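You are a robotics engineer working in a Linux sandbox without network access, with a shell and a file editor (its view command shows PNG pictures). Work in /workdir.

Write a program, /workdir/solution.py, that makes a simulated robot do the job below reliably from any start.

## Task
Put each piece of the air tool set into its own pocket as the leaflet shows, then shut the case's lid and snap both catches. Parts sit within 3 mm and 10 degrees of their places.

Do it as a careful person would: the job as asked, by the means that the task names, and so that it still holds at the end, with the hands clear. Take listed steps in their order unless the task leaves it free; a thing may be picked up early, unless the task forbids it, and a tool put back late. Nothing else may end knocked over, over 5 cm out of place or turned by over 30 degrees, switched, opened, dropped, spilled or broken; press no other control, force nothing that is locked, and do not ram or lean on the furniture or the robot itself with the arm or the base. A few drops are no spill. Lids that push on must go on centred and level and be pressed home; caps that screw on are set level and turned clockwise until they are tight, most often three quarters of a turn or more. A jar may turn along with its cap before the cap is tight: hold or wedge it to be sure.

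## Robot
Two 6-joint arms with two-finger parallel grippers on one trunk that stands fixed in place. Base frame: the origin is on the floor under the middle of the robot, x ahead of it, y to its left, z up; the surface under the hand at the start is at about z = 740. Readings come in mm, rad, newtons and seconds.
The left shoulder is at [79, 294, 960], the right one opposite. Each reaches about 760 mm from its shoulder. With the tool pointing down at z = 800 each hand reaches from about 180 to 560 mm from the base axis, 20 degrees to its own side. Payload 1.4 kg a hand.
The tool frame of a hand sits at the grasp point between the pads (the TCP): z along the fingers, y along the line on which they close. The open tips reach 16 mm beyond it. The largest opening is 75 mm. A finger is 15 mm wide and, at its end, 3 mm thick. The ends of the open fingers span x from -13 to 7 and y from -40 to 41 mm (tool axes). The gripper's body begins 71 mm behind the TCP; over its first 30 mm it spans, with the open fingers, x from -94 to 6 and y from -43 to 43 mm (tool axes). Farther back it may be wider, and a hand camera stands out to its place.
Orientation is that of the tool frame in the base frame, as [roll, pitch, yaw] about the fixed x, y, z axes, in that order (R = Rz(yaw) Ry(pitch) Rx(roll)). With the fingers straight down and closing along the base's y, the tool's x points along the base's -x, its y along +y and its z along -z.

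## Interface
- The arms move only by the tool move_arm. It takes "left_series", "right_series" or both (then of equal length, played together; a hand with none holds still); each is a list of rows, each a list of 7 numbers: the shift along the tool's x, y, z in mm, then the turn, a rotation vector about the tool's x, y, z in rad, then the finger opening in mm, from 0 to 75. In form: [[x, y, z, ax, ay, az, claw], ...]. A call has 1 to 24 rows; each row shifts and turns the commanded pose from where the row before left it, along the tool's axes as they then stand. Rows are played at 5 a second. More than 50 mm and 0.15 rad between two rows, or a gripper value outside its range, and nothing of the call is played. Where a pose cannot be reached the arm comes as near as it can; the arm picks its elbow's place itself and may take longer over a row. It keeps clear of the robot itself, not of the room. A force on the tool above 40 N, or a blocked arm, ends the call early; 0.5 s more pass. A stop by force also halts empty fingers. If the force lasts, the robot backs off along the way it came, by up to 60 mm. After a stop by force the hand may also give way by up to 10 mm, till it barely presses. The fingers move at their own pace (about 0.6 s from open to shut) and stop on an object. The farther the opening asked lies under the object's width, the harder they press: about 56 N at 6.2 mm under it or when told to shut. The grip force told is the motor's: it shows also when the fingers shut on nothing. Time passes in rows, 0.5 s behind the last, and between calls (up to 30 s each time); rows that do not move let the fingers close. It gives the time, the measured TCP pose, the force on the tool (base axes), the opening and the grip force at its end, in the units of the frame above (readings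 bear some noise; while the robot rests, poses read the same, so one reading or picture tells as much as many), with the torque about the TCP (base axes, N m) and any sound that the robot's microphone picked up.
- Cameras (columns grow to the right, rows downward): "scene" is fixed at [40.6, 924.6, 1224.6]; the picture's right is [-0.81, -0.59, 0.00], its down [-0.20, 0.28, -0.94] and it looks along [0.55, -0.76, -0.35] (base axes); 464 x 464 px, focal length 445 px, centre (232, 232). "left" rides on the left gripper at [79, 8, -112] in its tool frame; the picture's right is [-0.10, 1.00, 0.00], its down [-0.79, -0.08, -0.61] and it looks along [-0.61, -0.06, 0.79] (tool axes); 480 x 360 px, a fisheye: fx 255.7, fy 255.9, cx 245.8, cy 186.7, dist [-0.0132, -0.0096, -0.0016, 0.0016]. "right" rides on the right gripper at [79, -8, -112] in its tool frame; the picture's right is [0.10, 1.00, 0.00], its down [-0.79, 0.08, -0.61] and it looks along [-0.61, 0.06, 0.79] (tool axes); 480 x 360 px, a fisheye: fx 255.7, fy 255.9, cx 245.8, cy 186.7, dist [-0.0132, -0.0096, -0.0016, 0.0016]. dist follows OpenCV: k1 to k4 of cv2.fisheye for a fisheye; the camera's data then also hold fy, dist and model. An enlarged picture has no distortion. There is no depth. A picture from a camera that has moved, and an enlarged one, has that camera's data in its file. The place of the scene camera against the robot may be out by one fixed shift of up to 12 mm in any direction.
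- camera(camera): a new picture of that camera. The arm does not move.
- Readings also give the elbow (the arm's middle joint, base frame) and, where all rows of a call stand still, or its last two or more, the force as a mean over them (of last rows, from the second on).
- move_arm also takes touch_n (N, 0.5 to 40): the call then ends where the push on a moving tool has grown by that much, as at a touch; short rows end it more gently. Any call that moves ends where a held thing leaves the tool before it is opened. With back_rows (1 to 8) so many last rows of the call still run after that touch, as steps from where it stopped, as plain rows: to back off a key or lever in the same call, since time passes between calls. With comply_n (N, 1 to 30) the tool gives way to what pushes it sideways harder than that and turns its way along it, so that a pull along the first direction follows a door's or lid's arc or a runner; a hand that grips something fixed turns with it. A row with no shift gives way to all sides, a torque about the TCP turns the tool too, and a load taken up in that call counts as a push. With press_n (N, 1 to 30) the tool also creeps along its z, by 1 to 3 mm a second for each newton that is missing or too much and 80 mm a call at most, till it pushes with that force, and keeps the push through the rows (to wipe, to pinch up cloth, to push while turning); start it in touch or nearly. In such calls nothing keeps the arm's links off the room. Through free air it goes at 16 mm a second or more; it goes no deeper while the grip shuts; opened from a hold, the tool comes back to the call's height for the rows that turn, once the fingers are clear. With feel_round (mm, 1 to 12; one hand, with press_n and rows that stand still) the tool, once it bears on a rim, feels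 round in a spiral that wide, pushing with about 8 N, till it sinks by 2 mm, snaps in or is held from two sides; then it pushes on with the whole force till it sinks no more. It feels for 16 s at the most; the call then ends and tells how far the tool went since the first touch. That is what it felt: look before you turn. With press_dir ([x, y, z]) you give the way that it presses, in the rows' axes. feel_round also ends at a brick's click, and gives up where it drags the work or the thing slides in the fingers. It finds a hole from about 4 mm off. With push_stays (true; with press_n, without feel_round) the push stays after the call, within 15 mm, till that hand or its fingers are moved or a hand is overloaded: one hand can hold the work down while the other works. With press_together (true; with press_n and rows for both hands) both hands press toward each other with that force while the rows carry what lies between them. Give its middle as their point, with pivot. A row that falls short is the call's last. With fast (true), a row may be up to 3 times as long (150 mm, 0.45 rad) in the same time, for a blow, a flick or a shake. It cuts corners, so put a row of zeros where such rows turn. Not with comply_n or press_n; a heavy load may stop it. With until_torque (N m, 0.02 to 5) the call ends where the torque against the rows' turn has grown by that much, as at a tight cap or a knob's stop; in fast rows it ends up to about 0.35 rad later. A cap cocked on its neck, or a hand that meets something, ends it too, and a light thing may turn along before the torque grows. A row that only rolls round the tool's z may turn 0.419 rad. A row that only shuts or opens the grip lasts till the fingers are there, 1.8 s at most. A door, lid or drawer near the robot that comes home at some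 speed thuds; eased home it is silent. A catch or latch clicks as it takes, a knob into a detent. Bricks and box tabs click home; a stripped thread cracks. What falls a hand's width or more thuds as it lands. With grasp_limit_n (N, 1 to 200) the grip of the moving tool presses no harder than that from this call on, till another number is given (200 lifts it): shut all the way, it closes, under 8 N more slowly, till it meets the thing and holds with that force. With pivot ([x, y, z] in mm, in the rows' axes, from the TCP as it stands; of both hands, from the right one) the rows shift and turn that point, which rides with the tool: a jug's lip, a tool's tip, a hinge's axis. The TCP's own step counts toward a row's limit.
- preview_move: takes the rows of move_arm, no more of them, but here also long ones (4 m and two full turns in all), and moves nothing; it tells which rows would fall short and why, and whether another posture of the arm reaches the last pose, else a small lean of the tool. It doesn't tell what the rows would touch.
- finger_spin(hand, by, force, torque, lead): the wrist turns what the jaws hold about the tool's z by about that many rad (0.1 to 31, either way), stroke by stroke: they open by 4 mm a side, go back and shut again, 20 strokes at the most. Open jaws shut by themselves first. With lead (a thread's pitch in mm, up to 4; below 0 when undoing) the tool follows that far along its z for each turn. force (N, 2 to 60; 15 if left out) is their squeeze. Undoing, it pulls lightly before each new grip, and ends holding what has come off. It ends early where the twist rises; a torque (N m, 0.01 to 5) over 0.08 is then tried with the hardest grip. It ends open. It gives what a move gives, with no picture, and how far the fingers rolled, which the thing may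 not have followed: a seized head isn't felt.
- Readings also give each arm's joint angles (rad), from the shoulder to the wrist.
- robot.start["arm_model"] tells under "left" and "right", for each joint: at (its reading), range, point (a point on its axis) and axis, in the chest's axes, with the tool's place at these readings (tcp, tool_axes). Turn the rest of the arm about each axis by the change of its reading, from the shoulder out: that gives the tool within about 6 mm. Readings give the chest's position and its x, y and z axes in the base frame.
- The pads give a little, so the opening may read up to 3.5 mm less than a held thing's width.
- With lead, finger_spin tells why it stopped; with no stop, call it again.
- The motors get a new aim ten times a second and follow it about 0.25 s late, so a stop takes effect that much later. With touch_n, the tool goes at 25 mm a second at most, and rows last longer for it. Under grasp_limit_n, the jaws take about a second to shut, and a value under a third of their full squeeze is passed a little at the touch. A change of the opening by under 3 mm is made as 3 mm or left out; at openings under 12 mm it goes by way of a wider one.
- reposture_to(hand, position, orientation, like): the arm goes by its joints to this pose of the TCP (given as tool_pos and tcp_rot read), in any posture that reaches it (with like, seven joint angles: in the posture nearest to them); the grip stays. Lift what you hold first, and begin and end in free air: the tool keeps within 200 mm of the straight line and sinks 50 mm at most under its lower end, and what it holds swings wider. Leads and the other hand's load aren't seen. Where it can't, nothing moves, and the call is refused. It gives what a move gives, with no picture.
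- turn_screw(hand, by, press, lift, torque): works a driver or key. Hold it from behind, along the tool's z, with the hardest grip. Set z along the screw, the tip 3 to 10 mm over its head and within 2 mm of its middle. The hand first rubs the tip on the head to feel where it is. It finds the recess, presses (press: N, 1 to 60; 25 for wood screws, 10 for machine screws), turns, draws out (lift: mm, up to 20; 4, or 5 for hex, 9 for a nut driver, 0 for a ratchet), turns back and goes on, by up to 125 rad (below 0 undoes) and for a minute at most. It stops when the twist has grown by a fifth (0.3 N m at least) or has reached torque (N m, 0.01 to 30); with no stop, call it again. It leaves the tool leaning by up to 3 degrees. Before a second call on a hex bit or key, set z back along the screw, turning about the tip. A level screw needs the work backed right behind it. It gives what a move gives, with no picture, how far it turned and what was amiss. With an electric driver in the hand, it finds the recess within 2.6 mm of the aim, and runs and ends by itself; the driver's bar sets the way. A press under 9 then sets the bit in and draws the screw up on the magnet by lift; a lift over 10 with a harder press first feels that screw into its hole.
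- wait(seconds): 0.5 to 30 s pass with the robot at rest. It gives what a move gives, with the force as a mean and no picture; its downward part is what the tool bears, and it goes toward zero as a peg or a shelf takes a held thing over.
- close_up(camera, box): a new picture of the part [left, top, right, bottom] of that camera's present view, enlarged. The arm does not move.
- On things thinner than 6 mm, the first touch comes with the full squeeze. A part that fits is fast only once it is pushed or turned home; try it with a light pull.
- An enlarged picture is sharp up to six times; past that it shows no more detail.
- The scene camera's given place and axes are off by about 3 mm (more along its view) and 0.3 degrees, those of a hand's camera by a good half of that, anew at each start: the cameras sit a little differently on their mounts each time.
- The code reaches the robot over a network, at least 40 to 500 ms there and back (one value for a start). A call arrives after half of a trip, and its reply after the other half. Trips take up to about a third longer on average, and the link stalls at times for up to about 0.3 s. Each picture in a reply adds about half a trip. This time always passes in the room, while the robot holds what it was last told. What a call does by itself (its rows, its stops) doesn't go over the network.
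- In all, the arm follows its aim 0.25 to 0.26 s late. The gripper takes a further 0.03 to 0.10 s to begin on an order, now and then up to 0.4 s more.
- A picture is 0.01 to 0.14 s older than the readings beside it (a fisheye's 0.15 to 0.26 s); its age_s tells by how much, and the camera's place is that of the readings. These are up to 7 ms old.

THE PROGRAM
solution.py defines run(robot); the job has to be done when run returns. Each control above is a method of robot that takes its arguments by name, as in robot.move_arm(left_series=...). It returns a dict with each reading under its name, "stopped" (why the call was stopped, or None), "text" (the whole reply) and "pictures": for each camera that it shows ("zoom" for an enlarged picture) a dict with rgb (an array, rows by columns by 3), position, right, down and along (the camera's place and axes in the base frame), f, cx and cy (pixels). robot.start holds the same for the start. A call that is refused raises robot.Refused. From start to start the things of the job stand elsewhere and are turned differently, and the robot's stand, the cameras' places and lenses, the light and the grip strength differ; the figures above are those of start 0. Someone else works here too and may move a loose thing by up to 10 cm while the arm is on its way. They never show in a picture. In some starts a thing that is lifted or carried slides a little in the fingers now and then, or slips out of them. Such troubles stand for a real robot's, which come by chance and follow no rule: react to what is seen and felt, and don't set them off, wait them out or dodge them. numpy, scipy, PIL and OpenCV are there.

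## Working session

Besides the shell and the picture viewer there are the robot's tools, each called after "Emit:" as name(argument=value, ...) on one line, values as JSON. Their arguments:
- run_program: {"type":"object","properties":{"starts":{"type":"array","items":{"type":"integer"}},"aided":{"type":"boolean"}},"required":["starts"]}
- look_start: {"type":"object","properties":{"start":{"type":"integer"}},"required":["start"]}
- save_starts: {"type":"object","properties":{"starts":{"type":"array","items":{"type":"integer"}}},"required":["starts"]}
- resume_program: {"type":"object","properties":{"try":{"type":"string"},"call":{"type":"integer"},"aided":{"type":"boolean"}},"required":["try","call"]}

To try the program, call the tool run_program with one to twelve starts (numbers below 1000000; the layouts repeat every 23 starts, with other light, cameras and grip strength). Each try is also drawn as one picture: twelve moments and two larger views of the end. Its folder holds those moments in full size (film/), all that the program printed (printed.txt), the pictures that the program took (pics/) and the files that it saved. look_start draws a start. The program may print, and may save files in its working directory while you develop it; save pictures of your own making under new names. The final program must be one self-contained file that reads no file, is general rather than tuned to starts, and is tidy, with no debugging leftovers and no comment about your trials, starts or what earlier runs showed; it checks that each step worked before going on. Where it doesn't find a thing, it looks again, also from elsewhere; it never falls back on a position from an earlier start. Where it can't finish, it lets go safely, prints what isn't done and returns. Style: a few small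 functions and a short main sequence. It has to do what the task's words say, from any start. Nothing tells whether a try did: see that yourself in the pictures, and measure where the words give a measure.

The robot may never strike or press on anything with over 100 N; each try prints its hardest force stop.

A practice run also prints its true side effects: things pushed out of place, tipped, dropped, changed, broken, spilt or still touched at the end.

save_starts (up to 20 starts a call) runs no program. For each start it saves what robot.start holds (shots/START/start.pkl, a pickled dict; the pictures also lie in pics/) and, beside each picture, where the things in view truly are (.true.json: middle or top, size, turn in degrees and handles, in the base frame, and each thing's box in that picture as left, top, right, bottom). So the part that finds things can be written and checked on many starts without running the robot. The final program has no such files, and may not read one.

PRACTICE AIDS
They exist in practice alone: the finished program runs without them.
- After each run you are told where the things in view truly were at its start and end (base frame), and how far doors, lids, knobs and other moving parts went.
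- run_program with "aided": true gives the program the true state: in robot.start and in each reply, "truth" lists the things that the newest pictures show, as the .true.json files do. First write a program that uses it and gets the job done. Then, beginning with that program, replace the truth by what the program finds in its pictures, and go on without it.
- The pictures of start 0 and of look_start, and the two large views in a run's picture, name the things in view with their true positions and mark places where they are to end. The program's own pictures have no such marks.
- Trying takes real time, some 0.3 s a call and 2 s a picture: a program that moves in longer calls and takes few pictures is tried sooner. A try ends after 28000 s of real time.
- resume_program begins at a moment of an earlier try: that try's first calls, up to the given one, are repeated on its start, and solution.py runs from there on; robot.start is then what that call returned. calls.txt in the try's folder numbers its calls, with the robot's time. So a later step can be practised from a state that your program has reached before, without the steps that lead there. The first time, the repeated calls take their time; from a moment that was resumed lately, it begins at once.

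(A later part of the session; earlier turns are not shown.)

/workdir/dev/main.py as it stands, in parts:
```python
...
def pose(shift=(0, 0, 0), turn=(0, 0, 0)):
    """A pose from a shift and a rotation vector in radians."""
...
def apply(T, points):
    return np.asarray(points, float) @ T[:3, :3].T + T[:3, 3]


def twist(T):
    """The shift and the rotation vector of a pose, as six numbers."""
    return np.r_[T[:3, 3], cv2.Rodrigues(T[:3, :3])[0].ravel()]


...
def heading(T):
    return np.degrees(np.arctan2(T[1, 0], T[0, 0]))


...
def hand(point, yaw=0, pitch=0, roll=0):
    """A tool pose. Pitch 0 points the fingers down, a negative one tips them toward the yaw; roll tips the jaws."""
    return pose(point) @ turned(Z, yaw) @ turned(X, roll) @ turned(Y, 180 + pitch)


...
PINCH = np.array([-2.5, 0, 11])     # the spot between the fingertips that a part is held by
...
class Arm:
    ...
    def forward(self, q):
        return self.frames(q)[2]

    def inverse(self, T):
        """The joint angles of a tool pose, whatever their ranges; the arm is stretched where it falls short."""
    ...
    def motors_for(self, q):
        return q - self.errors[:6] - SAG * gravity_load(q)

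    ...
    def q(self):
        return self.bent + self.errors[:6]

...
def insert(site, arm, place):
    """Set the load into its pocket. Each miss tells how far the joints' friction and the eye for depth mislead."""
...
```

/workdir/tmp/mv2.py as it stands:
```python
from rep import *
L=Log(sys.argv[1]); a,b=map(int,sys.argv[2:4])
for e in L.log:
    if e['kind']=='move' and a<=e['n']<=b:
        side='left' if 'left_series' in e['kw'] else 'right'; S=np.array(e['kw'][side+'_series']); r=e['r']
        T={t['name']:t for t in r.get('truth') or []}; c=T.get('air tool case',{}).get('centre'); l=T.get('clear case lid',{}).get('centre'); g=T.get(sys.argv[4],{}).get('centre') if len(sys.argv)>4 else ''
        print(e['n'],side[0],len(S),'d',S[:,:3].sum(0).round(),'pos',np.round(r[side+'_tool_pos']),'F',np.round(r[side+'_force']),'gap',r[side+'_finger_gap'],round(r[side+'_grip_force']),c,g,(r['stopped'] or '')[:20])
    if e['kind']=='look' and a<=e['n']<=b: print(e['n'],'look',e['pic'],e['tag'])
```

```bash
cd /workdir; cat > tmp/r6.py <<'EOF'
import pickle,glob,numpy as np,sys
sys.path.insert(0,'dev'); 
from main import *
np.set_printoptions(precision=1,suppress=True,linewidth=200)
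rows=[]
for d in sorted(glob.glob('runs/05[0-9]_*')+glob.glob('runs/04[0-9]_*')):
    try:
        log=pickle.load(open(d+'/log.pkl','rb')); ck=sorted(glob.glob(d+'/ck_*.pkl'),key=lambda f:int(f.split('_')[-1][:-4]))[0]
        site,n=pickle.load(open(ck,'rb'))
    except Exception as e: continue
    looks={e['pic']:e for e in log if e['kind']=='look'}
    for e in log:
        if e['kind']=='fit' and e['name']=='case' and e['pic'] in looks and looks[e['pic']]['tag']=='calibrate' and e['met']>0.6:
            l=looks[e['pic']]; a=site.arms[l['side']=='right']; a.motors,a.play=l['motors'],l['play']
            cam=site.case@inv(e['T'])@l['camera']; q=a.inverse(cam@inv(a.mount))
            t=twist(inv(a.tool)@cam@inv(a.mount))
            rows.append((l['motors'][2],a.q[2],norm(t[:3]),d[5:],e['pic'],l['side'][0],np.r_[t[:3],np.degrees(t[3:])],np.degrees(q-a.q)))
rows.sort(key=lambda r:r[0])
for r in rows[:45]: print('%.2f %.2f %.1f'%r[:3],*r[3:])
for lo,hi in ((.6,.7),(.7,.8),(.8,1),(1,3)): v=[r[2] for r in rows if lo<=r[0]<hi]; print(lo,hi,len(v),np.percentile(v,[50,90,99,100]))
EOF
./py tmp/r6.py; X="reply: None" W=200 ./n 053_start70 230 560 | grep -v "load pic" | head -120
```

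```text
0.47 0.43 5.2 053_start70 16 r [ 4.6 -2.2  1.1  0.4  0.2 -0. ] [ 0.1 -2.7  6.  -2.8  0.3  0.2]
0.53 0.49 1.9 051_start47 20 r [ 1.4 -0.9 -0.9  0.  -0.2  0. ] [ 0.  -2.   3.9 -2.1  0.1  0. ]
0.56 0.52 2.7 053_start70 19 r [ 0.2  2.7 -0.7  0.1  0.1 -0. ] [ 0.2 -1.6  3.  -1.4  0.2  0.1]
0.56 0.52 0.8 051_start47 14 r [ 0.7  0.1  0.4  0.1 -0.   0.1] [ 0.1 -0.2  0.5 -0.2  0.2  0.2]
0.56 0.56 1.1 053_start74 11 l [ 0.4  0.6 -0.8  0.   0.1 -0.1] [-0.  -0.3  0.5 -0.1 -0.   0. ]
0.57 0.55 2.0 051_start54 14 r [ 1.9 -0.6 -0.2  0.2 -0.1  0.1] [ 0.2 -0.8  1.6 -0.7  0.2  0.3]
0.58 0.58 0.4 051_start50 20 r [-0.2 -0.2 -0.3  0.1 -0.2  0. ] [ 0.  -0.3  0.4 -0.3  0.2  0.1]
0.59 0.59 1.0 053_start85 11 l [-0.5  0.8 -0.5 -0.1  0.  -0.1] [-0.1  0.1 -0.4  0.3  0.  -0. ]
0.61 0.60 0.3 053_start75 22 r [ 0.1  0.  -0.2  0.1 -0.1  0. ] [ 0.  -0.2  0.3 -0.1  0.1  0.1]
0.61 0.61 2.1 051_start67 6 l [ 0.1  1.9 -0.7 -0.1  0.  -0. ] [-0.2  0.5 -1.1  0.6 -0.  -0.2]
0.62 0.62 11.0 053_start87 16 r [ 2.9 -8.9  5.8  0.7 -0.1  0. ] [ 0.  -3.4  7.8 -3.8  0.2  0.1]
0.63 0.59 1.3 051_start47 17 r [ 0.2  1.3 -0.1  0.1  0.1 -0. ] [ 0.1 -0.7  1.4 -0.7  0.2  0.1]
0.64 0.63 0.5 051_start59 4 l [ 0.4  0.1 -0.3  0.   0.1 -0. ] [-0.  -0.2  0.3 -0.1 -0.1  0. ]
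0.64 0.63 0.4 051_start52 20 r [ 0.2 -0.2 -0.3  0.1 -0.   0.1] [ 0.  -0.1  0.1 -0.   0.1  0.1]
0.64 0.64 0.4 051_start59 18 r [ 0.1  0.2 -0.4  0.1 -0.   0. ] [-0.  -0.3  0.4 -0.2  0.   0. ]
0.65 0.65 1.1 053_start90 7 l [-0.   0.7 -0.9 -0.   0.2 -0.1] [-0.   0.4 -0.9  0.7  0.1 -0. ]
0.68 0.68 0.5 053_start76 22 r [-0.3  0.1 -0.4  0.1 -0.   0. ] [ 0.   0.1 -0.4  0.2  0.1  0. ]
0.68 0.68 0.9 053_start84 16 r [ 0.2  0.6  0.6  0.1 -0.3  0.1] [ 0.1  0.2 -0.2  0.   0.3  0.2]
0.68 0.68 0.6 053_start88 16 r [ 0.1  0.1  0.6  0.1 -0.1  0. ] [ 0.   0.   0.1 -0.1  0.1  0. ]
0.68 0.68 0.9 051_start61 14 r [ 0.2  0.7  0.5  0.1 -0.3  0.1] [ 0.1  0.2 -0.3  0.   0.3  0.2]
0.68 0.69 0.4 051_start65 14 r [ 0.2  0.2  0.2  0.  -0.1  0.1] [ 0.  -0.1  0.3 -0.2  0.1  0.1]
0.70 0.70 0.6 051_start65 4 l [ 0.   0.2 -0.5  0.   0.  -0. ] [-0.  -0.2  0.2 -0.1 -0.  -0. ]
0.70 0.69 0.8 051_start59 7 l [ 0.5  0.  -0.6 -0.   0.1 -0.1] [-0.  -0.2  0.3 -0.1  0.1  0. ]
0.70 0.70 0.4 053_start74 22 r [-0.3 -0.2 -0.2  0.1 -0.1  0.1] [-0.  -0.1  0.2 -0.1  0.1  0.1]
0.70 0.70 0.7 051_start53 20 r [-0.2  0.1 -0.6  0.1 -0.   0. ] [ 0.   0.  -0.2  0.2  0.1  0.1]
0.71 0.72 1.2 053_start70 11 l [ 0.6 -0.  -1.  -0.1  0.1 -0. ] [ 0.1 -0.2  0.1  0.1  0.1  0.1]
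0.72 0.72 0.6 053_start88 5 l [-0.2  0.  -0.5  0.  -0.  -0.1] [-0.  -0.1  0.1 -0.  -0.   0.1]
0.72 0.71 0.8 051_start59 10 l [-0.2  0.5 -0.6 -0.   0.   0.1] [-0.  -0.1  0.   0.1  0.  -0.1]
0.74 0.74 0.5 053_start71 16 r [ 0.3  0.   0.4  0.  -0.2  0.1] [ 0.1 -0.2  0.5 -0.4  0.2  0.1]
0.74 0.74 0.9 053_start88 19 r [-0.5 -0.3 -0.6 -0.   0.1 -0. ] [ 0.   0.3 -0.9  0.6  0.1 -0.1]
0.74 0.75 0.4 053_start72 16 r [ 0.3 -0.2  0.1  0.1 -0.2  0.2] [ 0.1 -0.1  0.2 -0.   0.2  0.3]
0.74 0.75 1.1 051_start47 10 l [ 0.9 -0.2 -0.6 -0.1 -0.  -0. ] [ 0.1 -0.3  0.6 -0.2  0.1  0.1]
0.75 0.75 0.7 053_start72 22 r [-0.2  0.3 -0.6  0.1 -0.2  0. ] [ 0.1 -0.1  0.1 -0.1  0.2  0.1]
0.75 0.75 0.6 053_start88 22 r [-0.2 -0.5  0.3  0.  -0.2  0. ] [-0.  -0.3  0.7 -0.6  0.1 -0. ]
0.76 0.77 0.7 051_start65 17 r [ 0.  -0.2 -0.7  0.1  0.1 -0.1] [ 0.  -0.  -0.1  0.1  0.2 -0.1]
0.76 0.76 1.0 053_start74 8 l [ 1.  -0.2 -0.2  0.   0.1  0. ] [-0.  -0.3  0.5 -0.2  0.  -0.1]
0.76 0.77 0.6 053_start88 8 l [ 0.5 -0.1 -0.3  0.   0.1  0. ] [-0.  -0.1  0.1  0.   0.  -0.1]
0.77 0.76 0.8 051_start50 17 r [ 0.1 -0.7  0.1  0.   0.1  0. ] [-0.   0.4 -0.7  0.4  0.1 -0. ]
0.77 0.77 0.4 051_start65 20 r [-0.2 -0.2  0.3  0.1 -0.2  0.1] [ 0.  -0.2  0.4 -0.4  0.2  0. ]
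0.77 0.78 1.0 053_start88 11 l [-0.8  0.2 -0.5 -0.  -0.1 -0.1] [-0.  -0.  -0.1  0.   0.1  0. ]
0.77 0.77 0.8 051_start65 10 l [-0.4  0.  -0.7 -0.1 -0.1 -0.1] [ 0.  -0.1  0.1 -0.   0.1  0.1]
0.77 0.78 0.7 051_start65 7 l [ 0.5  0.2 -0.4  0.   0.   0. ] [-0.1 -0.1  0.1  0.  -0.  -0.1]
0.78 0.79 0.6 053_start72 11 l [ 0.1  0.3 -0.5 -0.   0.  -0. ] [-0.  -0.1  0.   0.1  0.   0. ]
0.79 0.79 1.6 053_start71 18 r [-0.1 -1.  -1.2 -0.1  0.2  0.1] [-0.2  0.4 -1.   0.8 -0.1 -0. ]
0.82 0.82 0.9 053_start85 8 l [ 0.5  0.5 -0.4  0.   0.2 -0. ] [-0.1  0.2 -0.4  0.4  0.1 -0.1]
0.6 0.7 14 [ 0.6  1.8  9.8 11. ]
0.7 0.8 22 [0.7 1.1 1.5 1.6]
0.8 1 60 [0.8 1.4 2.  2.5]
1 3 373 [ 0.8  1.6  3.8 28.2]
[231] SEATED pic 94 steel nipple met 0.77 [-0.4 0.7 0.1] mid [-62.5 -32.8 10.5] TRUE [-60. -32. 10.] yaw 120 tilt 0 case [502.0
[234] again pic 95 steel nipple (array([2.4, 1.6, 0. ]), 1)
[234] PICK steel nipple right [ 618.3 -168.8 760.5] z0 -0.00 yaw 31 pitch -28 tilt 0 w 16.40 t 567.90
[242] INSERT yaw 64 pitch -29 q [0.71, 0.98, 1.21, 0.49, 1.38, -0.37] z -9.11
[244] case met 0.88 miss [ 0.5 -1.5 30.2 -0.3 0.2 -0.4] z 21.13 znom 23.06 mid [-42.1 -2. 41.7] TRUE [-40. -4. 42.] yaw 121 tilt 0 case [502.0
[246] case met 0.86 miss [ 2. -4.3 8.9 -0.4 -0.6 -0.2] z -0.25 znom 1.66 mid [-39. -2.3 20.3] TRUE [-37. -4. 21.] yaw 121 tilt 1 case [502.0
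[248] case met 0.88 miss [ 2.7 -4.8 21.5 -0.3 -0.6 -0.2] z 12.35 znom 14.16 mid [-38.3 -2. 32.9] TRUE [-36. -3. 33.] yaw 121 tilt 1 case [502.0
[250] case met 0.86 miss [ 2.9 1.2 8.9 -0.2 -0.8 0.4] z -0.25 znom 1.55 mid [-43.4 1.1 20.3] TRUE [-41. 0. 20.] yaw 122 tilt 1 case [502.0
[252] case met 0.87 miss [ 1.4 2.1 21.5 0.1 -0.2 0.5] z 12.35 znom 14.07 mid [-44.7 0.4 32.9] TRUE [-43. -1. 33.] yaw 122 tilt 0 case [502.0
[254] case met 0.86 miss [ 0.3 -0.6 3.4 -0.1 -0.6 -0.2] z -5.68 znom -3.97 mid [-43.1 -2. 14.8] TRUE [-41. -3. 15.] yaw 121 tilt 1 case [502.0
[256] case met 0.87 miss [ 0.2 -0.4 -0.1 -0.1 -0.5 -0.2] z -9.20 znom -7.48 mid [-43.2 -2. 11.3] TRUE [-41. -3. 11.] yaw 121 tilt 1 case [502.0
[260] SEATED pic 105 steel nipple met 0.79 [ 0.2 -0.4 0.3] mid [-43.6 -1.8 10.5] TRUE [-41. -3. 10.] yaw 121 tilt 0 case [502.0
[262] again pic 106 tape roll (array([3.9, 1.7, 0. ]), 0)
[262] PICK tape roll right [ 538.9 -191.1 749. ] z0 0.00 yaw 10 pitch -28 tilt 0 w 48 t 630.40
[268] INSERT yaw 33 pitch -29 q [0.5, 1.05, 1.06, 0.53, 1.53, -0.07] z -6.00
[270] case met 0.92 miss [ 5.8 2.7 26.9 -0. -0.3 -0. ] z 20.89 znom 23.33 mid [ 50.3 -97.3 29.9] TRUE [ 53. -97. 30.] yaw -49 tilt 1 case [502.0
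[272] case met 0.86 miss [ 0. -1. -0.1 0. -0.1 0.1] z -6.15 znom -3.70 mid [ 46.1 -102.8 2.9] TRUE [ 49. -103. 3.] yaw -49 tilt 1 case [50
[276] NOT SEATED pic 111 tape roll met 0.28 [-1. -0.3 0. ] mid [ 45.8 -101.8 3. ] TRUE [ 49. -103. 3.] yaw -49 tilt 0 case [50
[282] JUDGE pic 114 tape roll [562.4 -20.4 772. ] True loose [] TRUE [551.0, -53.0, 767.0] 0
[285] RELOCATE pic 115 left met 0.96 [510.9 78.9] 3.18
[287] TAB pic 116 left [ 3.9 5.8 -2.7] met 0.97
[291] SWING left 108.00 8 gap 49.80
[300] REPOSTURE [337.8, 37.2, 816.6] [341.3, 37.5, 817.9] None
[302] DRAWN 80.00 of 80.00 [452.6 68.8] true None
[302] SWING left 8 2 gap 50.00
[306] again pic 117 dial gauge (array([6., 0., 0.]), -1)
[306] SWING left 2 8 gap 49.80
[317] DRAWN 40.00 of 40.00 [465.6 78.5] true None
[317] SWING left 8 2 gap 50.00
[321] again pic 118 dial gauge (array([-0.7, -0.2, 0. ]), 0)
[321] PICK dial gauge right [686.2 25.7 752. ] z0 -0.02 yaw 52 pitch -56 tilt 1 w 50 t 896.00
[330] >> Setback: the jaws missed the dial gauge.
[331] SWING left 2 8 gap 50.00
[347] DRAWN 0 of 0 [506.7 79.9] true None
[347] SWING left 8 108.00 gap 50.00
[353] RELOCATE pic 120 left met 0.96 [505.1 79.4] 3.16
[355] TAB pic 121 left [ 3.6 6. -2.6] met 0.97
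[360] SWING left 108.00 8 gap 50.00
[371] DRAWN 40.00 of 40.00 [473.4 73.7] true None
[371] SWING left 8 2 gap 50.00
[375] again pic 122 dial gauge (array([-0.7, 6.9, 0. ]), 0)
[375] PICK dial gauge right [685.5 32.6 752. ] z0 -0.03 yaw 52 pitch -56 tilt 1 w 50 t 1076.00
[382] >> Setback: the jaws missed the dial gauge.
[383] SWING left 2 8 gap 49.80
[397] DRAWN 0 of 0 [508.3 79.7] true None
[397] SWING left 8 108.00 gap 50.00
[403] RELOCATE pic 124 left met 0.95 [506.6 79.6] 3.06
[405] TAB pic 125 left [ 3.4 2.3 -2.5] met 0.94
[410] SWING left 108.00 8 gap 50.00
[421] DRAWN 40.00 of 40.00 [474.5 75.6] true None
[421] SWING left 8 2 gap 50.00
[425] again pic 126 dial gauge (array([ 6.6, 17.9, 0. ]), 0)
[425] SWING left 2 8 gap 50.00
[434] DRAWN 80.00 of 80.00 [436.9 74. ] true None
[434] SWING left 8 2 gap 50.00
[435] SWING left 2 8 gap 49.80
[451] DRAWN 0 of 0 [510.4 82.5] true None
[451] SWING left 8 108.00 gap 50.00
[457] RELOCATE pic 127 left met 0.95 [508.8 82.7] 3.96
[459] RELOCATE pic 128 left met 0.96 [508.8 82.5] 3.88
[461] TAB pic 129 left [ 3.5 7.1 -2.7] met 0.97
[464] SWING left 108.00 8 gap 50.00
[475] DRAWN 80.00 of 80.00 [434.7 72.1] true None
[475] SWING left 8 2 gap 50.00
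[479] again pic 130 dial gauge (array([4.5, 4.6, 0. ]), -2)
[479] DRAWN 80.00 of 80.00 [434.7 72.1] true None
[479] SWING left 2 2 gap 49.80
[485] again pic 131 dial gauge (array([0.9, 1.3, 0. ]), -1)
[485] PICK dial gauge right [697.6 56.4 752. ] z0 0.03 yaw 40 pitch -59 tilt 1 w 50 t 1430.90
[491] >> Setback: the jaws missed the dial gauge.
[492] SWING left 2 8 gap 49.80
[511] DRAWN 0 of 0 [510.4 82.3] true None
[511] SWING left 8 108.00 gap 50.00
[517] RELOCATE pic 133 left met 0.95 [509.3 83.6] 3.48
[519] TAB pic 134 left [ 3.7 4.4 -2.5] met 0.98
[524] SWING left 108.00 8 gap 49.80
[535] DRAWN 80.00 of 80.00 [432.5 73.1] true None
[535] SWING left 8 2 gap 50.00
[540] again pic 136 dial gauge False
[540] SWING left 2 8 gap 49.80
[559] DRAWN 0 of 0 [507.1 82. ] true None
[559] SWING left 8 108.00 gap 50.00
```

```bash
cd /workdir; X="reply: None" W=200 ./n 053_start70 560 900 | grep -v "load pic" | grep -v "case met" | head -70; ./py tmp/mv2.py 053_start70 317 331 "dial gauge";  ./py tmp/mv2.py 053_start70 372 383 "dial gauge"; ./py tmp/mv2.py 053_start70 480 492 "dial gauge"
```

```text
[565] RELOCATE pic 137 left met 0.96 [505.9 82.8] 3.80
[571] JUDGE pic 140 dial gauge [697.6 56.4 748. ] True [(1.3, 2), (1.28, 2), (1.27, 2)] loose [] TRUE [690.0, 25.0, 752.0] 0
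[574] RELOCATE pic 141 right met 0.94 [505.8 81.3] 3.81
[576] TAB pic 142 right [ 3.5 -4.6 -5.7] met 0.89
[579] SWING right 108.00 8 gap 50.00
[589] DRAWN 40.00 of 40.00 [476.2 79.9] true None
[589] SWING right 8 2 gap 49.80
[593] again pic 143 dial gauge (array([-19.1, -5.3, 0. ]), -129)
[593] SWING right 2 8 gap 50.00
[608] DRAWN 0 of 0 [507. 75.7] true None
[608] SWING right 8 108.00 gap 50.00
[614] RELOCATE pic 144 right met 0.97 [506.7 76. ] 3.63
[616] RELOCATE pic 145 right met 0.95 [507.7 74.7] 3.50
[618] TAB pic 146 right [ 3.4 -4.2 -5.9] met 0.84
[622] SWING right 108.00 8 gap 49.80
[633] DRAWN 80.00 of 80.00 [427.9 75.7] true None
[633] SWING right 8 2 gap 50.00
[638] again pic 148 dial gauge False
[638] SWING right 2 8 gap 50.00
[657] DRAWN 0 of 0 [504.3 76.3] true None
[657] SWING right 8 108.00 gap 49.80
[663] RELOCATE pic 149 right met 0.98 [502.2 74.2] 3.14
[670] JUDGE pic 152 dial gauge [674.4 73.8 748. ] True [(1.22, 1), (1.17, 1), (1.17, 1)] loose [] TRUE [690.0, 25.0, 752.0] 0
[674] RELOCATE pic 153 right met 0.97 [502.3 73.3] 3.30
[676] TAB pic 154 right [ 4.5 -6.9 -5.4] met 0.85
[680] SWING right 108.00 8 gap 50.00
[691] DRAWN 40.00 of 40.00 [476.8 78.8] true None
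[691] SWING right 8 2 gap 50.00
[695] again pic 155 dial gauge (array([2.5, 0.6, 0. ]), 1)
[695] PICK dial gauge left [715.1 73.8 752. ] z0 0.06 yaw -48 pitch -54 tilt 0 w 50 t 2110.00
[704] SET DOWN [548.8 404.4] -90.00 tilt 0
[709] SWING right 2 8 gap 49.80
[722] DRAWN 0 of 0 [505. 78.4] true None
[722] SWING right 8 108.00 gap 50.00
[728] RELOCATE pic 159 right met 0.96 [504.1 75.9] 3.79
[728] >> Setback: the dial gauge cannot be brought to its pocket.
[730] RELOCATE pic 160 right met 0.97 [503.5 76.1] 3.88
[733] again pic 161 dial gauge (array([0.4, 0.5, 0. ]), -1)
[733] PICK dial gauge left [549.2 415.5 752. ] z0 -0.04 yaw -61 pitch -37 tilt 0 w 50 t 2212.80
[740] INSERT yaw 31 pitch -38 q [0.6, 1.11, 0.98, 0.74, 2.16, 1.05] z -8.87
[809] >> Setback: the dial gauge does not go into its pocket.
[812] RELOCATE pic 198 left met 0.93 [504.4 76.9] 3.90
[812] SET DOWN [423. 354.7] -30.00 tilt 0
[819] again pic 200 dial gauge (array([22.7, -3.2, 0. ]), -135)
[821] again pic 201 dial gauge (array([-1.4, 0.9, 0. ]), 1)
[821] PICK dial gauge left [435.1 357.7 752. ] z0 0.15 yaw 26 pitch -15 tilt 1 w 50 t 2409.30
[828] SET DOWN [403.1 415. ] 180.00 tilt 0
[835] again pic 205 dial gauge (array([ 0.6, -2.2, 0. ]), -359)
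[835] PICK dial gauge left [414.4 412.8 752. ] z0 0.07 yaw 111 pitch -37 tilt 0 w 50 t 2446.00
[841] INSERT yaw -66 pitch -37 q [0.39, 0.95, 1.28, 0.41, 1.14, -0.65] z -9.50
[862] SEATED pic 216 dial gauge met 0.75 [-1. 1.7 0.7] mid [ 35.2 -37.8 2.5] TRUE [ 38. -37. 2.] yaw 3 tilt 0 case [495.0, 
[865] again pic 217 hex reducer (array([1.4, 0.6, 0. ]), 0)
[865] PICK hex reducer right [ 585. -379.9 755. ] z0 -0.00 yaw 21 pitch -28 tilt 0 w 20.60 t 2514.00
[871] INSERT yaw 63 pitch -29 q [0.56, 0.91, 1.34, 0.45, 1.31, -0.49] z -7.00
[885] SEATED pic 225 hex reducer met 0.99 [0.8 0. 0.2] mid [-11.7 -71.8 8. ] TRUE [ -8. -72. 8.] yaw 120 tilt 0 case [495.0
[887] again pic 226 hex reducer (array([4.1, 0.9, 0. ]), 0)
[887] PICK hex reducer right [ 368.5 -218.1 755. ] z0 -0.00 yaw 11 pitch -15 tilt 0 w 20.60 t 2564.90
[893] INSERT yaw 64 pitch -15 q [0.65, 0.95, 1.22, 0.74, 1.46, -0.45] z -7.00
317 l 10 d [ 3. -3. -5.] pos [354.  45. 813.] F [ 4. -3. -2.] gap 50.0 12 None [663.0, -10.0, 752.0] 
318 l 20 d [ 9.  1. 22.] pos [353.  46. 798.] F [-4.  2.  2.] gap 50.0 12 None [663.0, -10.0, 752.0] 
319 r 24 d [-406.  480.  420.] pos [ 689. -117.  831.] F [-10.  -2.   1.] gap 75.0 0 None [663.0, -10.0, 752.0] 
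320 r 10 d [-13.  76.  68.] pos [679. -18. 807.] F [-0. -1.  1.] gap 75.0 0 None [663.0, -10.0, 752.0] 
321 look 118 look_at_table
322 r 10 d [17. -1.  5.] pos [673. -21. 786.] F [-4. -1.  0.] gap 63.0 0 None [663.0, -10.0, 752.0] 
323 look 119 look_at_table
324 r 24 d [19. -4. 13.] pos [675. -24. 760.] F [2. 1. 0.] gap 63.0 0 None [663.0, -10.0, 752.0] 
325 r 9 d [4. 0. 2.] pos [672. -25. 753.] F [-4. -1.  2.] gap 63.0 0 None [663.0, -10.0, 752.0] 
326 r 20 d [-2. -0. -2.] pos [674. -25. 756.] F [-3. -1.  2.] gap 63.0 0 None [663.0, -10.0, 752.0] 
327 r 18 d [0. 0. 0.] pos [678. -24. 764.] F [-4. -2.  2.] gap 63.0 0 None [663.0, -10.0, 752.0] 
328 r 3 d [0. 0. 0.] pos [679. -23. 756.] F [ 4.  2. -1.] gap 0.0 8 None [665.0, -6.0, 752.0] 
329 r 3 d [0. 0. 0.] pos [679. -23. 767.] F [-4. -2.  3.] gap 62.6 0 None [665.0, -6.0, 752.0] 
330 r 4 d [-37.   0. -23.] pos [672. -24. 788.] F [ 7.  2. -2.] gap 62.6 0 None [665.0, -6.0, 752.0] 
331 r 9 d [-36.   5. -32.] pos [667. -26. 833.] F [ 3.  1. -1.] gap 62.6 0 None [665.0, -6.0, 752.0] 
372 l 18 d [ 9. -1. 17.] pos [363.  42. 803.] F [-4.  3.  2.] gap 49.8 11 None [665.0, -6.0, 752.0] 
373 r 24 d [-412.  474.  417.] pos [ 684. -118.  827.] F [-15.  -3.   0.] gap 74.5 0 None [665.0, -6.0, 752.0] 
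374 r 10 d [-14.  76.  68.] pos [678. -19. 804.] F [4. 1. 2.] gap 74.5 0 None [665.0, -6.0, 752.0] 
375 look 122 look_at_table
376 r 10 d [5. 4. 9.] pos [677. -13. 792.] F [2. 0. 1.] gap 63.2 0 None [665.0, -6.0, 752.0] 
377 look 123 look_at_table
378 r 24 d [24.  1. 24.] pos [678. -10. 756.] F [-4. -3.  2.] gap 63.2 0 None [665.0, -6.0, 752.0] 
379 r 1 d [0. 0. 0.] pos [678. -10. 756.] F [-4. -3.  2.] gap 63.2 0 None [665.0, -6.0, 752.0] 
380 r 3 d [0. 0. 0.] pos [679.  -9. 749.] F [-0.  0. -0.] gap 8.6 37 None [681.0, 17.0, 752.0] 
381 r 3 d [0. 0. 0.] pos [676. -10. 744.] F [ 1. -0. -0.] gap 63.4 0 None [681.0, 17.0, 752.0] 
382 r 5 d [-37.  -2. -27.] pos [678. -10. 789.] F [ 9.  4. -2.] gap 63.4 0 None [681.0, 17.0, 752.0] 
383 r 9 d [-37.   2. -31.] pos [675. -11. 833.] F [ 1.  1. -2.] gap 63.4 0 None [681.0, 17.0, 752.0] 
480 r 24 d [ 290. -551. -442.] pos [ 296. -527.  986.] F [ 4. -4.  2.] gap 75.0 0 None [681.0, 17.0, 752.0] 
481 r 6 d [117. -55. -34.] pos [ 167. -489.  997.] F [ 2. -2.  2.] gap 75.0 0 None [681.0, 17.0, 752.0] 
482 l 5 d [1. 1. 0.] pos [321.  43. 798.] F [-1. -0.  3.] gap 49.8 11 None [681.0, 17.0, 752.0] 
483 r 24 d [-384.  541.  375.] pos [ 699. -120.  836.] F [-12.  -4.   2.] gap 75.0 0 None [681.0, 17.0, 752.0] 
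484 r 11 d [ -4. 119.  70.] pos [685.  11. 798.] F [ 0. -0.  2.] gap 75.0 0 None [681.0, 17.0, 752.0] 
485 look 131 look_at_table
486 r 10 d [ 6. -1.  6.] pos [686.  11. 786.] F [-1. -2.  1.] gap 63.0 0 None [681.0, 17.0, 752.0] 
487 look 132 look_at_table
488 r 21 d [23.  0. 16.] pos [686.  12. 761.] F [-3. -2.  2.] gap 63.0 0 None [681.0, 17.0, 752.0] 
489 r 3 d [0. 0. 0.] pos [686.  12. 754.] F [-1. -0.  0.] gap 10.9 36 None [690.0, 25.0, 752.0] 
490 r 3 d [0. 0. 0.] pos [687.  12. 757.] F [ 6.  1. -1.] gap 63.4 0 None [690.0, 25.0, 752.0] 
491 r 5 d [-27.  -2. -22.] pos [682.   9. 776.] F [10.  5. -4.] gap 63.4 0 None [690.0, 25.0, 752.0] 
492 r 9 d [-33.   0. -28.] pos [679.   7. 817.] F [13.  5. -3.] gap 63.4 0 None [690.0, 25.0, 752.0] 
```

```bash
cd /workdir; cat > tmp/r7.py <<'EOF'
import pickle,glob,numpy as np,sys
sys.path.insert(0,'dev'); 
from main import *
np.set_printoptions(precision=1,suppress=True,linewidth=200)
for d in sorted(glob.glob('runs/05[0-9]_*')):
    try:
        log=pickle.load(open(d+'/log.pkl','rb')); ck=sorted(glob.glob(d+'/ck_*.pkl'),key=lambda f:int(f.split('_')[-1][:-4]))[0]
        site,n=pickle.load(open(ck,'rb'))
    except Exception as e: continue
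    tr=[t for e in log if e['kind']=='look' for t in e['truth'] or [] if t['name']=='air tool case'][0]
    out=[]
    for a in site.arms:
        q=a.inverse(hand((*site.case[:2,3],780),0,-15)); out+=[np.degrees(a.errors[:6]),(a.forward(q)-a.forward(a.motors_for(q)))[:3,3]]
    print(d[5:],site.case[:2,3]-tr['centre'][:2],'%.1f'%(heading(site.case)-tr['yaw']-90),*out)
EOF
./py tmp/r7.py
```

```text
051_start46 [-1.7  6.6] 1.3 [-2.1 -0.5  0.6  2.8 -1.7  2.7] [-3.8 20.6 -8.6] [ 0.8 -0.2 -0.3  0.1 -0.2 -0. ] [-6.   4.9 -3.7]
051_start47 [ 8.6 29. ] 3.1 [-3.5 -0.9  0.3  1.4  0.3 -2.4] [ 6.1 34.1 -2.8] [ 2.4  0.5 -2.8 -2.8 -0.9  2.4] [-3.2 31.7 -1.7]
051_start50 [ 8.2 -1.1] -0.1 [ 0.6 -0.9  0.2 -2.2  1.4  1.1] [ 4.6 -6.3 -1.7] [ 0.3 -0.4 -0.5 -1.4  1.1 -0.4] [ 4.6  1.3 -2.5]
051_start52 [-3.6 11.4] 2.2 [-2.8 -0.9  1.   2.6 -1.2  1.7] [-5.5 23.7 -4.4] [ 1.2 -0.  -0.5 -1.1 -1.6 -1.1] [-9.  11.7 -5.3]
051_start53 [1.1 2.5] 0.3 [-0.  -0.8  0.3  0.   1.2  0.4] [-1.4  5.1 -1.7] [ 0.8 -0.6 -0.1 -0.6  1.2  2.3] [-1.7  4.3 -1.8]
051_start54 [ 8.2 20.2] 2.5 [-3.5 -0.8  0.7  0.6 -1.5 -2.5] [ 4.8 27.1 -4.1] [ 1.5 -0.3 -1.1 -3.9 -1.8  3.7] [-0.4 29.4 -1.9]
051_start59 [  4.2 -15. ] -1.3 [ 1.5 -0.4 -0.6 -2.1 -0.4 -1.4] [ -1.8 -16.4  -2.7] [-1.2 -0.4 -0.3  0.9  0.7 -3.3] [  1.9 -17.6  -5.1]
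051_start61 [12.1  8.2] 1.2 [-1.  -0.6 -0.3 -1.3  0.7 -0.2] [ 8.8  6.2 -1.1] [ 1.  -0.4 -0.5 -4.  -0.7 -3.1] [ 4.1 16.9 -2.8]
051_start64 [-16.4 -11.8] -1.2 [ 1.2 -0.7  0.   2.5 -0.4 -1.1] [-17.9  -0.3  -4.3] [-0.8 -0.2 -0.1  5.9  1.6 -0.9] [-19.2 -24.9  -9.6]
051_start65 [ 6.4 -0. ] 0.2 [-0.  -0.8 -0.1 -1.2  0.3  1.1] [ 3.  -1.7 -1.8] [ 0.  -0.6 -0.  -1.6 -0.2 -1.4] [ 3.   1.6 -3.6]
051_start66 [4.2 3.8] 0.7 [ 0.3 -0.7 -0.3  0.2  2.2 -0.5] [ 1.1  4.7 -1.4] [ 0.6 -0.2 -0.5 -1.1 -0.4 -3.4] [-0.7  4.4 -3.2]
051_start67 [ 5.6 -8.5] -0.9 [ 2.1 -0.9 -0.4 -2.9  2.9 -1. ] [  1.2 -15.9   0.9] [-0.5 -0.3 -0.3 -0.1  0.8 -3.6] [ 1.  -9.5 -3.7]
052_start52 [-3.  11.6] 2.2 [-2.8 -0.9  1.   2.6 -1.2  1.7] [-5.5 23.7 -4.4] [ 1.2 -0.  -0.5 -1.1 -1.6 -1.1] [-9.  11.7 -5.4]
053_start70 [ 9.  28.7] 3.2 [-3.5 -0.5  0.2  1.2  0.3 -2.4] [ 6.4 34.3 -5.2] [ 2.3  0.9 -2.6 -3.3 -0.8  2.3] [-2.4 31.  -5.4]
053_start71 [5.6 5.1] 0.9 [-0.7 -0.6 -0.1 -0.3  0.1  0.8] [ 2.4  5.4 -1.9] [ 0.9 -0.4 -0.4 -1.9  0.6  0.5] [ 0.7  9.6 -3.5]
053_start72 [-2.3  1.1] 0.1 [-0.5 -0.7  0.5  0.7 -0.7 -1. ] [-5.5  7.8 -4.9] [ 0.7 -0.6 -0.1  0.7  1.9  3.1] [-4.7 -0.5 -2.9]
053_start74 [11.7 -9.4] -1.0 [ 1.3 -0.5 -0.4 -3.6  0.7  0.4] [  5.7 -16.6  -1.6] [-0.8 -0.3 -0.5 -0.7  1.8  2.2] [ 8.7 -7.4 -3.4]
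053_start75 [-3.8 11.7] 2.1 [-2.7 -0.9  1.2  2.3 -1.1  1.5] [-5.8 24.1 -5.4] [ 1.2 -0.1 -0.6 -1.  -1.7 -1.1] [-9.  11.8 -4.8]
053_start76 [1.1 2.5] 0.3 [-0.1 -0.7  0.4 -0.1  1.1  0.7] [-1.5  5.1 -2.5] [ 0.8 -0.6 -0.1 -0.6  1.3  2.5] [-1.7  4.6 -2.1]
053_start84 [12.1  8.1] 1.2 [-0.9 -0.5 -0.2 -1.4  0.6 -0. ] [ 8.5  5.9 -1.8] [ 1.  -0.5 -0.5 -4.  -0.7 -3.2] [ 4.2 17.  -1.9]
053_start85 [ 5.7 -6.8] -1.1 [ 1.8 -0.5 -0.2 -2.7  2.2  0.8] [  0.5 -13.5  -2.3] [-0.6 -0.4 -0.1  0.1  1.4  0.9] [ 2.7 -7.9 -2.6]
053_start86 [ 1.  14.8] 2.0 [-2.1 -0.5  0.7  1.8  0.  -3.6] [-0.1 25.2 -6.7] [ 2.1  0.1 -0.9 -1.9  0.2  1.2] [-4.2 19.  -3.2]
053_start87 [-15.1 -10.4] -1.1 [ 1.  -0.5  0.4  1.9 -0.3 -0.9] [-16.6   0.5  -7.8] [-0.7  0.4 -0.5  5.7  1.6 -1. ] [-18.1 -24.  -12.3]
053_start88 [6.1 0.2] 0.2 [ 0.  -0.8  0.1 -1.3  0.3  1.2] [ 2.9 -1.9 -2.6] [ 0.1 -0.6 -0.3 -1.4 -0.1 -1.5] [ 2.9  1.8 -2.6]
053_start90 [ 5. -8.] -1.0 [ 2.1 -0.7 -0.4 -3.   2.8 -0.9] [  1.1 -16.2  -0.8] [-0.5 -0.4 -0.3 -0.1  0.7 -3.3] [ 0.8 -8.7 -3.5]
```

```bash
cd /workdir; cat > tmp/r8.py <<'EOF'
import pickle,glob,numpy as np,sys
sys.path.insert(0,'dev'); 
from main import *
np.set_printoptions(precision=1,suppress=True,linewidth=220)
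def load(d):
    log=pickle.load(open(d+'/log.pkl','rb')); ck=sorted(glob.glob(d+'/ck_*.pkl'),key=lambda f:int(f.split('_')[-1][:-4]))[0]
    site,n=pickle.load(open(ck,'rb'))
    looks={e['pic']:e for e in log if e['kind']=='look'}; S=[]
    tr=[t for e in log if e['kind']=='look' for t in e['truth'] or [] if t['name']=='air tool case'][0]
    for e in log:
        if e['kind']=='fit' and e['name']=='case' and e['pic'] in looks and looks[e['pic']]['tag']=='calibrate' and e['met']>0.7:
            l=looks[e['pic']]; a=site.arms[l['side']=='right']; a.motors,a.play=l['motors'],l['play']
            if l['motors'][2]>0.7: S.append((a,a.bent,inv(e['T'])@l['camera'],l['motors']))
    return site,S,tr,log
def solve(site,S,shifted,near=None):
    spread=np.tile(np.r_[np.radians([2.5]*6),1.2,1.2,3,np.radians([0.25]*3)],2); first=site.case.copy()
    def misses(x,full=False):
        site.arms[0].errors,site.arms[1].errors=(x[:24]*spread).reshape(2,12)
        case=first@pose((x[24],x[25],0),Z*x[26]/100); sh=dict(zip(site.arms,x[27:].reshape(2,3)*shifted))
        tools=[pose(sh[a])@a.forward(b+a.errors[:6]) for a,b,c,m in S]
        steps=np.array([twist(inv(T)@case@c@inv(a.mount)) for T,(a,b,c,m) in zip(tools,S)])
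        off=np.array([(T-a.forward(m))[:3,3] for T,(a,b,c,m) in zip(tools,S)])
        if full: return steps,case,sh,off
        tips=[4*(apply(a.mount,a.pinch)-PINCH) for a in site.arms if getattr(a,'pinch',None) is not None]
        return np.r_[np.ravel(steps*(2,2,2,450,450,450)),np.ravel(tips),x[:24],x[24:]/30,np.ravel(off)/near if near else []]
    x=least_squares(misses,np.r_[np.ravel([a.errors for a in site.arms])/spread,np.zeros(9)],loss='soft_l1',f_scale=2,max_nfev=30).x
    return misses(x,True)
if __name__=='__main__':
  for d in sorted(glob.glob('runs/053_*')):
    site,S,tr,log=load(d); e0=[a.errors for a in site.arms]
    for sh,near in ((0,None),(1,None),(1,30)):
        st,case,s,off=solve(site,S,sh,near)
        print(d[5:],sh,near,'rms %.2f %.3f'%(np.sqrt(np.median(np.sum(st[:,:3]**2,1))),np.degrees(np.sqrt(np.median(np.sum(st[:,3:]**2,1))))),case[:2,3]-tr['centre'][:2],'%.1f'%(heading(case)-tr['yaw']-90),*s.values(),*[np.degrees(a.errors[:6]) for a in site.arms],'off sd',off.std(0))
EOF
./py tmp/r8.py
```

```text
053_start70 0 None rms 1.00 0.140 [ 7.  24.1] 2.9 [0. 0. 0.] [0. 0. 0.] [-2.9 -0.5  0.1  1.3  0.3 -2.1] [ 2.3 -0.1 -0.9 -4.  -0.4  2.6] off sd [4.9 2.5 3.6]
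053_start70 1 None rms 0.82 0.169 [ 9.4 15.7] 1.1 [ 9.6  5.  -3.5] [-9.9  7.8  1.6] [-1.2 -0.6 -0.4  1.9  0.3 -2.2] [ 0.3 -0.2 -0.5 -4.3 -0.4  2.3] off sd [4.8 2.2 3.8]
053_start70 1 30 rms 0.82 0.169 [ 5.3 -2.4] 0.7 [  7.1 -10.2  -3.5] [-16.4  -7.3   1.6] [-0.8 -0.6 -0.4  1.9  0.3 -2.2] [-0.1 -0.2 -0.5 -4.3 -0.4  2.3] off sd [4.9 2.3 3.8]
053_start71 0 None rms 0.71 0.160 [5.6 5.1] 0.9 [0. 0. 0.] [0. 0. 0.] [-0.7 -0.6 -0.1 -0.3  0.1  0.8] [ 0.9 -0.4 -0.4 -1.9  0.6  0.5] off sd [1.6 2.  1.5]
053_start71 1 None rms 0.68 0.156 [6.6 2.4] 0.4 [ 2.7 -0.3 -2.6] [-3.6  3.1  0.4] [-0.4 -0.7 -0.4  0.1  0.2  0.6] [ 0.1 -0.4 -0.2 -2.   0.6  0.2] off sd [1.3 2.1 1.5]
053_start71 1 30 rms 0.68 0.156 [ 3.9 -1.9] 0.2 [ 0.7 -3.6 -2.6] [-7.2 -0.2  0.4] [-0.2 -0.7 -0.4  0.1  0.2  0.6] [-0.1 -0.4 -0.2 -2.   0.6  0.2] off sd [1.3 2.2 1.5]
053_start72 0 None rms 0.70 0.138 [-2.4  1.1] 0.1 [0. 0. 0.] [0. 0. 0.] [-0.5 -0.7  0.5  0.7 -0.7 -1. ] [ 0.7 -0.6 -0.   0.7  1.9  3.1] off sd [1.5 4.9 1.6]
053_start72 1 None rms 0.59 0.142 [-2.5 -1. ] -0.4 [ 2.5  1.  -2.9] [-2.4  1.  -0.9] [-0.  -0.8  0.1  1.2 -0.7 -1. ] [ 0.2 -0.6 -0.2  0.8  1.9  3.1] off sd [1.5 5.  1.7]
053_start72 1 30 rms 0.59 0.142 [ 1.  -1.7] -0.3 [ 5.8  0.1 -2.9] [ 1.3  0.  -0.9] [-0.1 -0.8  0.1  1.2 -0.7 -1. ] [ 0.3 -0.6 -0.2  0.8  1.9  3.1] off sd [1.5 4.9 1.7]
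053_start74 0 None rms 0.78 0.190 [11.5 -9.2] -1.0 [0. 0. 0.] [0. 0. 0.] [ 1.3 -0.6 -0.3 -3.7  0.7  0.4] [-0.8 -0.3 -0.5 -0.7  1.8  2.2] off sd [2.4 4.4 2.7]
053_start74 1 None rms 0.67 0.189 [12.2 -5.5] -0.3 [-4.5 -3.6  1.2] [ 3.9 -0.4 -0.6] [ 0.3 -0.6 -0.  -3.9  0.7  0.1] [-0.2 -0.3 -0.5 -0.6  1.8  2. ] off sd [2.2 4.5 2.7]
053_start74 1 30 rms 0.67 0.189 [5.3 1.5] -0.1 [-12.3   2.3   1.2] [-2.2  5.5 -0.6] [ 0.2 -0.6 -0.  -3.9  0.7  0.1] [-0.  -0.3 -0.5 -0.6  1.8  2. ] off sd [2.2 4.5 2.7]
053_start75 0 None rms 0.76 0.203 [-3.8 11.7] 2.1 [0. 0. 0.] [0. 0. 0.] [-2.8 -0.9  1.2  2.3 -1.1  1.5] [ 1.2 -0.1 -0.5 -1.  -1.7 -1.1] off sd [4.  5.8 3.1]
053_start75 1 None rms 0.67 0.200 [-2.8  5.7] 0.6 [ 7.3  3.2 -2.5] [-8.4  2.8 -0.3] [-1.2 -0.9  0.8  2.8 -1.1  1.5] [-0.3 -0.1 -0.6 -0.9 -1.7 -1.1] off sd [3.2 5.5 3.2]
053_start75 1 30 rms 0.67 0.200 [ 1.3 -5.3] 0.3 [12.8 -6.1 -2.5] [-6.  -6.5 -0.3] [-0.9 -0.9  0.8  2.8 -1.1  1.5] [-0.6 -0.1 -0.6 -0.9 -1.7 -1.1] off sd [3.1 5.5 3.2]
053_start76 0 None rms 0.71 0.160 [1.2 2.7] 0.4 [0. 0. 0.] [0. 0. 0.] [-0.1 -0.7  0.4 -0.1  1.1  0.7] [ 0.8 -0.5 -0.2 -0.6  1.3  2.5] off sd [1.3 1.6 1. ]
053_start76 1 None rms 0.62 0.155 [1.9 1.2] 0.1 [ 1.5 -0.4 -1.1] [-2.2  1.7 -0.3] [ 0.1 -0.7  0.2  0.1  1.1  0.5] [ 0.3 -0.6 -0.1 -0.6  1.3  2.3] off sd [1.3 1.5 1. ]
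053_start76 1 30 rms 0.62 0.155 [ 2.  -1.4] 0.0 [ 1.8 -2.9 -1. ] [-2.2 -0.8 -0.3] [ 0.1 -0.7  0.2  0.1  1.1  0.5] [ 0.3 -0.6 -0.1 -0.6  1.3  2.3] off sd [1.3 1.5 1. ]
053_start84 0 None rms 0.66 0.139 [12.2  8.3] 1.2 [0. 0. 0.] [0. 0. 0.] [-1.  -0.5 -0.2 -1.4  0.6 -0. ] [ 1.  -0.5 -0.5 -4.  -0.7 -3.3] off sd [2.9 5.7 2.8]
053_start84 1 None rms 0.61 0.160 [13.6  4.7] 0.6 [ 3.4 -0.9  0.1] [-4.9  4.3  3.3] [-0.5 -0.6 -0.1 -1.5  0.7 -0.4] [-0.  -0.4  0.1 -4.6 -0.7 -3.8] off sd [2.6 5.9 2.9]
053_start84 1 30 rms 0.61 0.160 [ 5.8 -2.1] 0.4 [-3.7 -6.5  0.1] [-13.7  -1.3   3.3] [-0.4 -0.6 -0.1 -1.5  0.7 -0.4] [-0.2 -0.4  0.1 -4.6 -0.7 -3.8] off sd [2.6 5.9 2.9]
053_start85 0 None rms 0.83 0.199 [ 5.7 -7. ] -1.1 [0. 0. 0.] [0. 0. 0.] [ 1.8 -0.5 -0.2 -2.7  2.2  0.8] [-0.6 -0.4 -0.1  0.1  1.4  0.8] off sd [2.1 2.5 1.9]
053_start85 1 None rms 0.64 0.164 [ 7.4 -2.9] -0.3 [-5.8 -5.3 -1.6] [4.1 1.4 0.6] [ 0.4 -0.8 -0.  -2.5  2.3  0.2] [-0.1 -0.5  0.1 -0.   1.4  0.4] off sd [1.8 2.7 1.6]
053_start85 1 30 rms 0.64 0.164 [3.8 2.8] -0.2 [-9.9 -0.1 -1.6] [0.9 6.6 0.6] [ 0.3 -0.8 -0.  -2.5  2.3  0.2] [-0.  -0.5  0.1 -0.   1.4  0.4] off sd [1.9 2.7 1.6]
053_start86 0 None rms 0.98 0.212 [ 1.  14.8] 2.0 [0. 0. 0.] [0. 0. 0.] [-2.1 -0.5  0.7  1.8  0.  -3.7] [ 2.1  0.1 -0.9 -1.9  0.2  1.2] off sd [4.3 3.1 3.7]
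053_start86 1 None rms 0.79 0.187 [2.3 8.3] 0.3 [ 8.  -0.4 -4.5] [-9.4  7.   1.2] [-1.  -0.8  0.2  2.5  0.  -4.2] [ 0.  -0.1 -0.4 -2.2  0.2  0.6] off sd [4.3 2.6 4.1]
053_start86 1 30 rms 0.79 0.188 [ 1.4 -4.4] 0.1 [  8.1 -11.9  -4.4] [-11.4  -4.4   1.2] [-0.7 -0.8  0.2  2.5  0.  -4.2] [-0.2 -0.1 -0.4 -2.2  0.2  0.6] off sd [4.4 2.6 4.1]
053_start87 0 None rms 1.30 0.152 [-15.  -10.4] -1.1 [0. 0. 0.] [0. 0. 0.] [ 1.  -0.5  0.4  1.9 -0.3 -0.9] [-0.7  0.4 -0.5  5.7  1.6 -1. ] off sd [ 2.4 12.4  3.3]
053_start87 1 None rms 0.93 0.138 [-13.6  -7.2] -0.4 [-4.6 -5.8 -5.8] [ 3.2  2.5 -6. ] [-0.1 -0.9 -0.2  2.9 -0.3 -1.5] [-0.6  0.  -1.2  6.7  1.7 -1.5] off sd [ 2.7 11.9  3.6]
053_start87 1 30 rms 0.93 0.138 [-2.2 -0.8] -0.2 [ 5.5 -1.  -5.8] [15.5  7.3 -6. ] [-0.3 -0.9 -0.2  2.9 -0.3 -1.5] [-0.3  0.1 -1.2  6.7  1.7 -1.5] off sd [ 2.7 11.9  3.6]
053_start88 0 None rms 0.84 0.136 [6.1 0.1] 0.2 [0. 0. 0.] [0. 0. 0.] [ 0.  -0.8  0.1 -1.3  0.3  1.2] [ 0.1 -0.6 -0.2 -1.4 -0.1 -1.5] off sd [1.1 1.7 0.9]
053_start88 1 None rms 0.68 0.133 [7.1 0.1] 0.2 [-0.2 -2.8 -1.8] [-0.8  2.9  1.9] [-0.3 -0.9 -0.1 -1.   0.3  0.9] [-0.3 -0.6  0.1 -1.8 -0.1 -1.9] off sd [1.2 1.9 1. ]
053_start88 1 30 rms 0.68 0.133 [ 3.8 -0. ] 0.2 [-3.3 -2.7 -1.8] [-4.2  3.   1.9] [-0.3 -0.9 -0.1 -1.   0.3  0.9] [-0.3 -0.6  0.1 -1.8 -0.1 -1.9] off sd [1.1 1.9 1. ]
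053_start90 0 None rms 1.03 0.192 [ 5.2 -8.5] -1.0 [0. 0. 0.] [0. 0. 0.] [ 2.2 -0.6 -0.5 -3.   2.8 -0.8] [-0.5 -0.4 -0.2 -0.1  0.7 -3.4] off sd [2.4 3.5 3.3]
053_start90 1 None rms 0.69 0.155 [ 7.8 -2.7] -0.1 [-6.8 -9.  -2.5] [4.  3.6 0.9] [ 0.5 -1.4  0.2 -3.   2.8 -1.8] [-0.2 -0.4  0.1 -0.3  0.7 -4.1] off sd [1.8 4.2 3.1]
053_start90 1 30 rms 0.69 0.155 [4.  2.8] -0.1 [-11.   -3.8  -2.5] [0.3 8.8 0.9] [ 0.5 -1.4  0.2 -3.   2.8 -1.8] [-0.2 -0.4  0.1 -0.3  0.7 -4.1] off sd [1.8 4.2 3.1]
```

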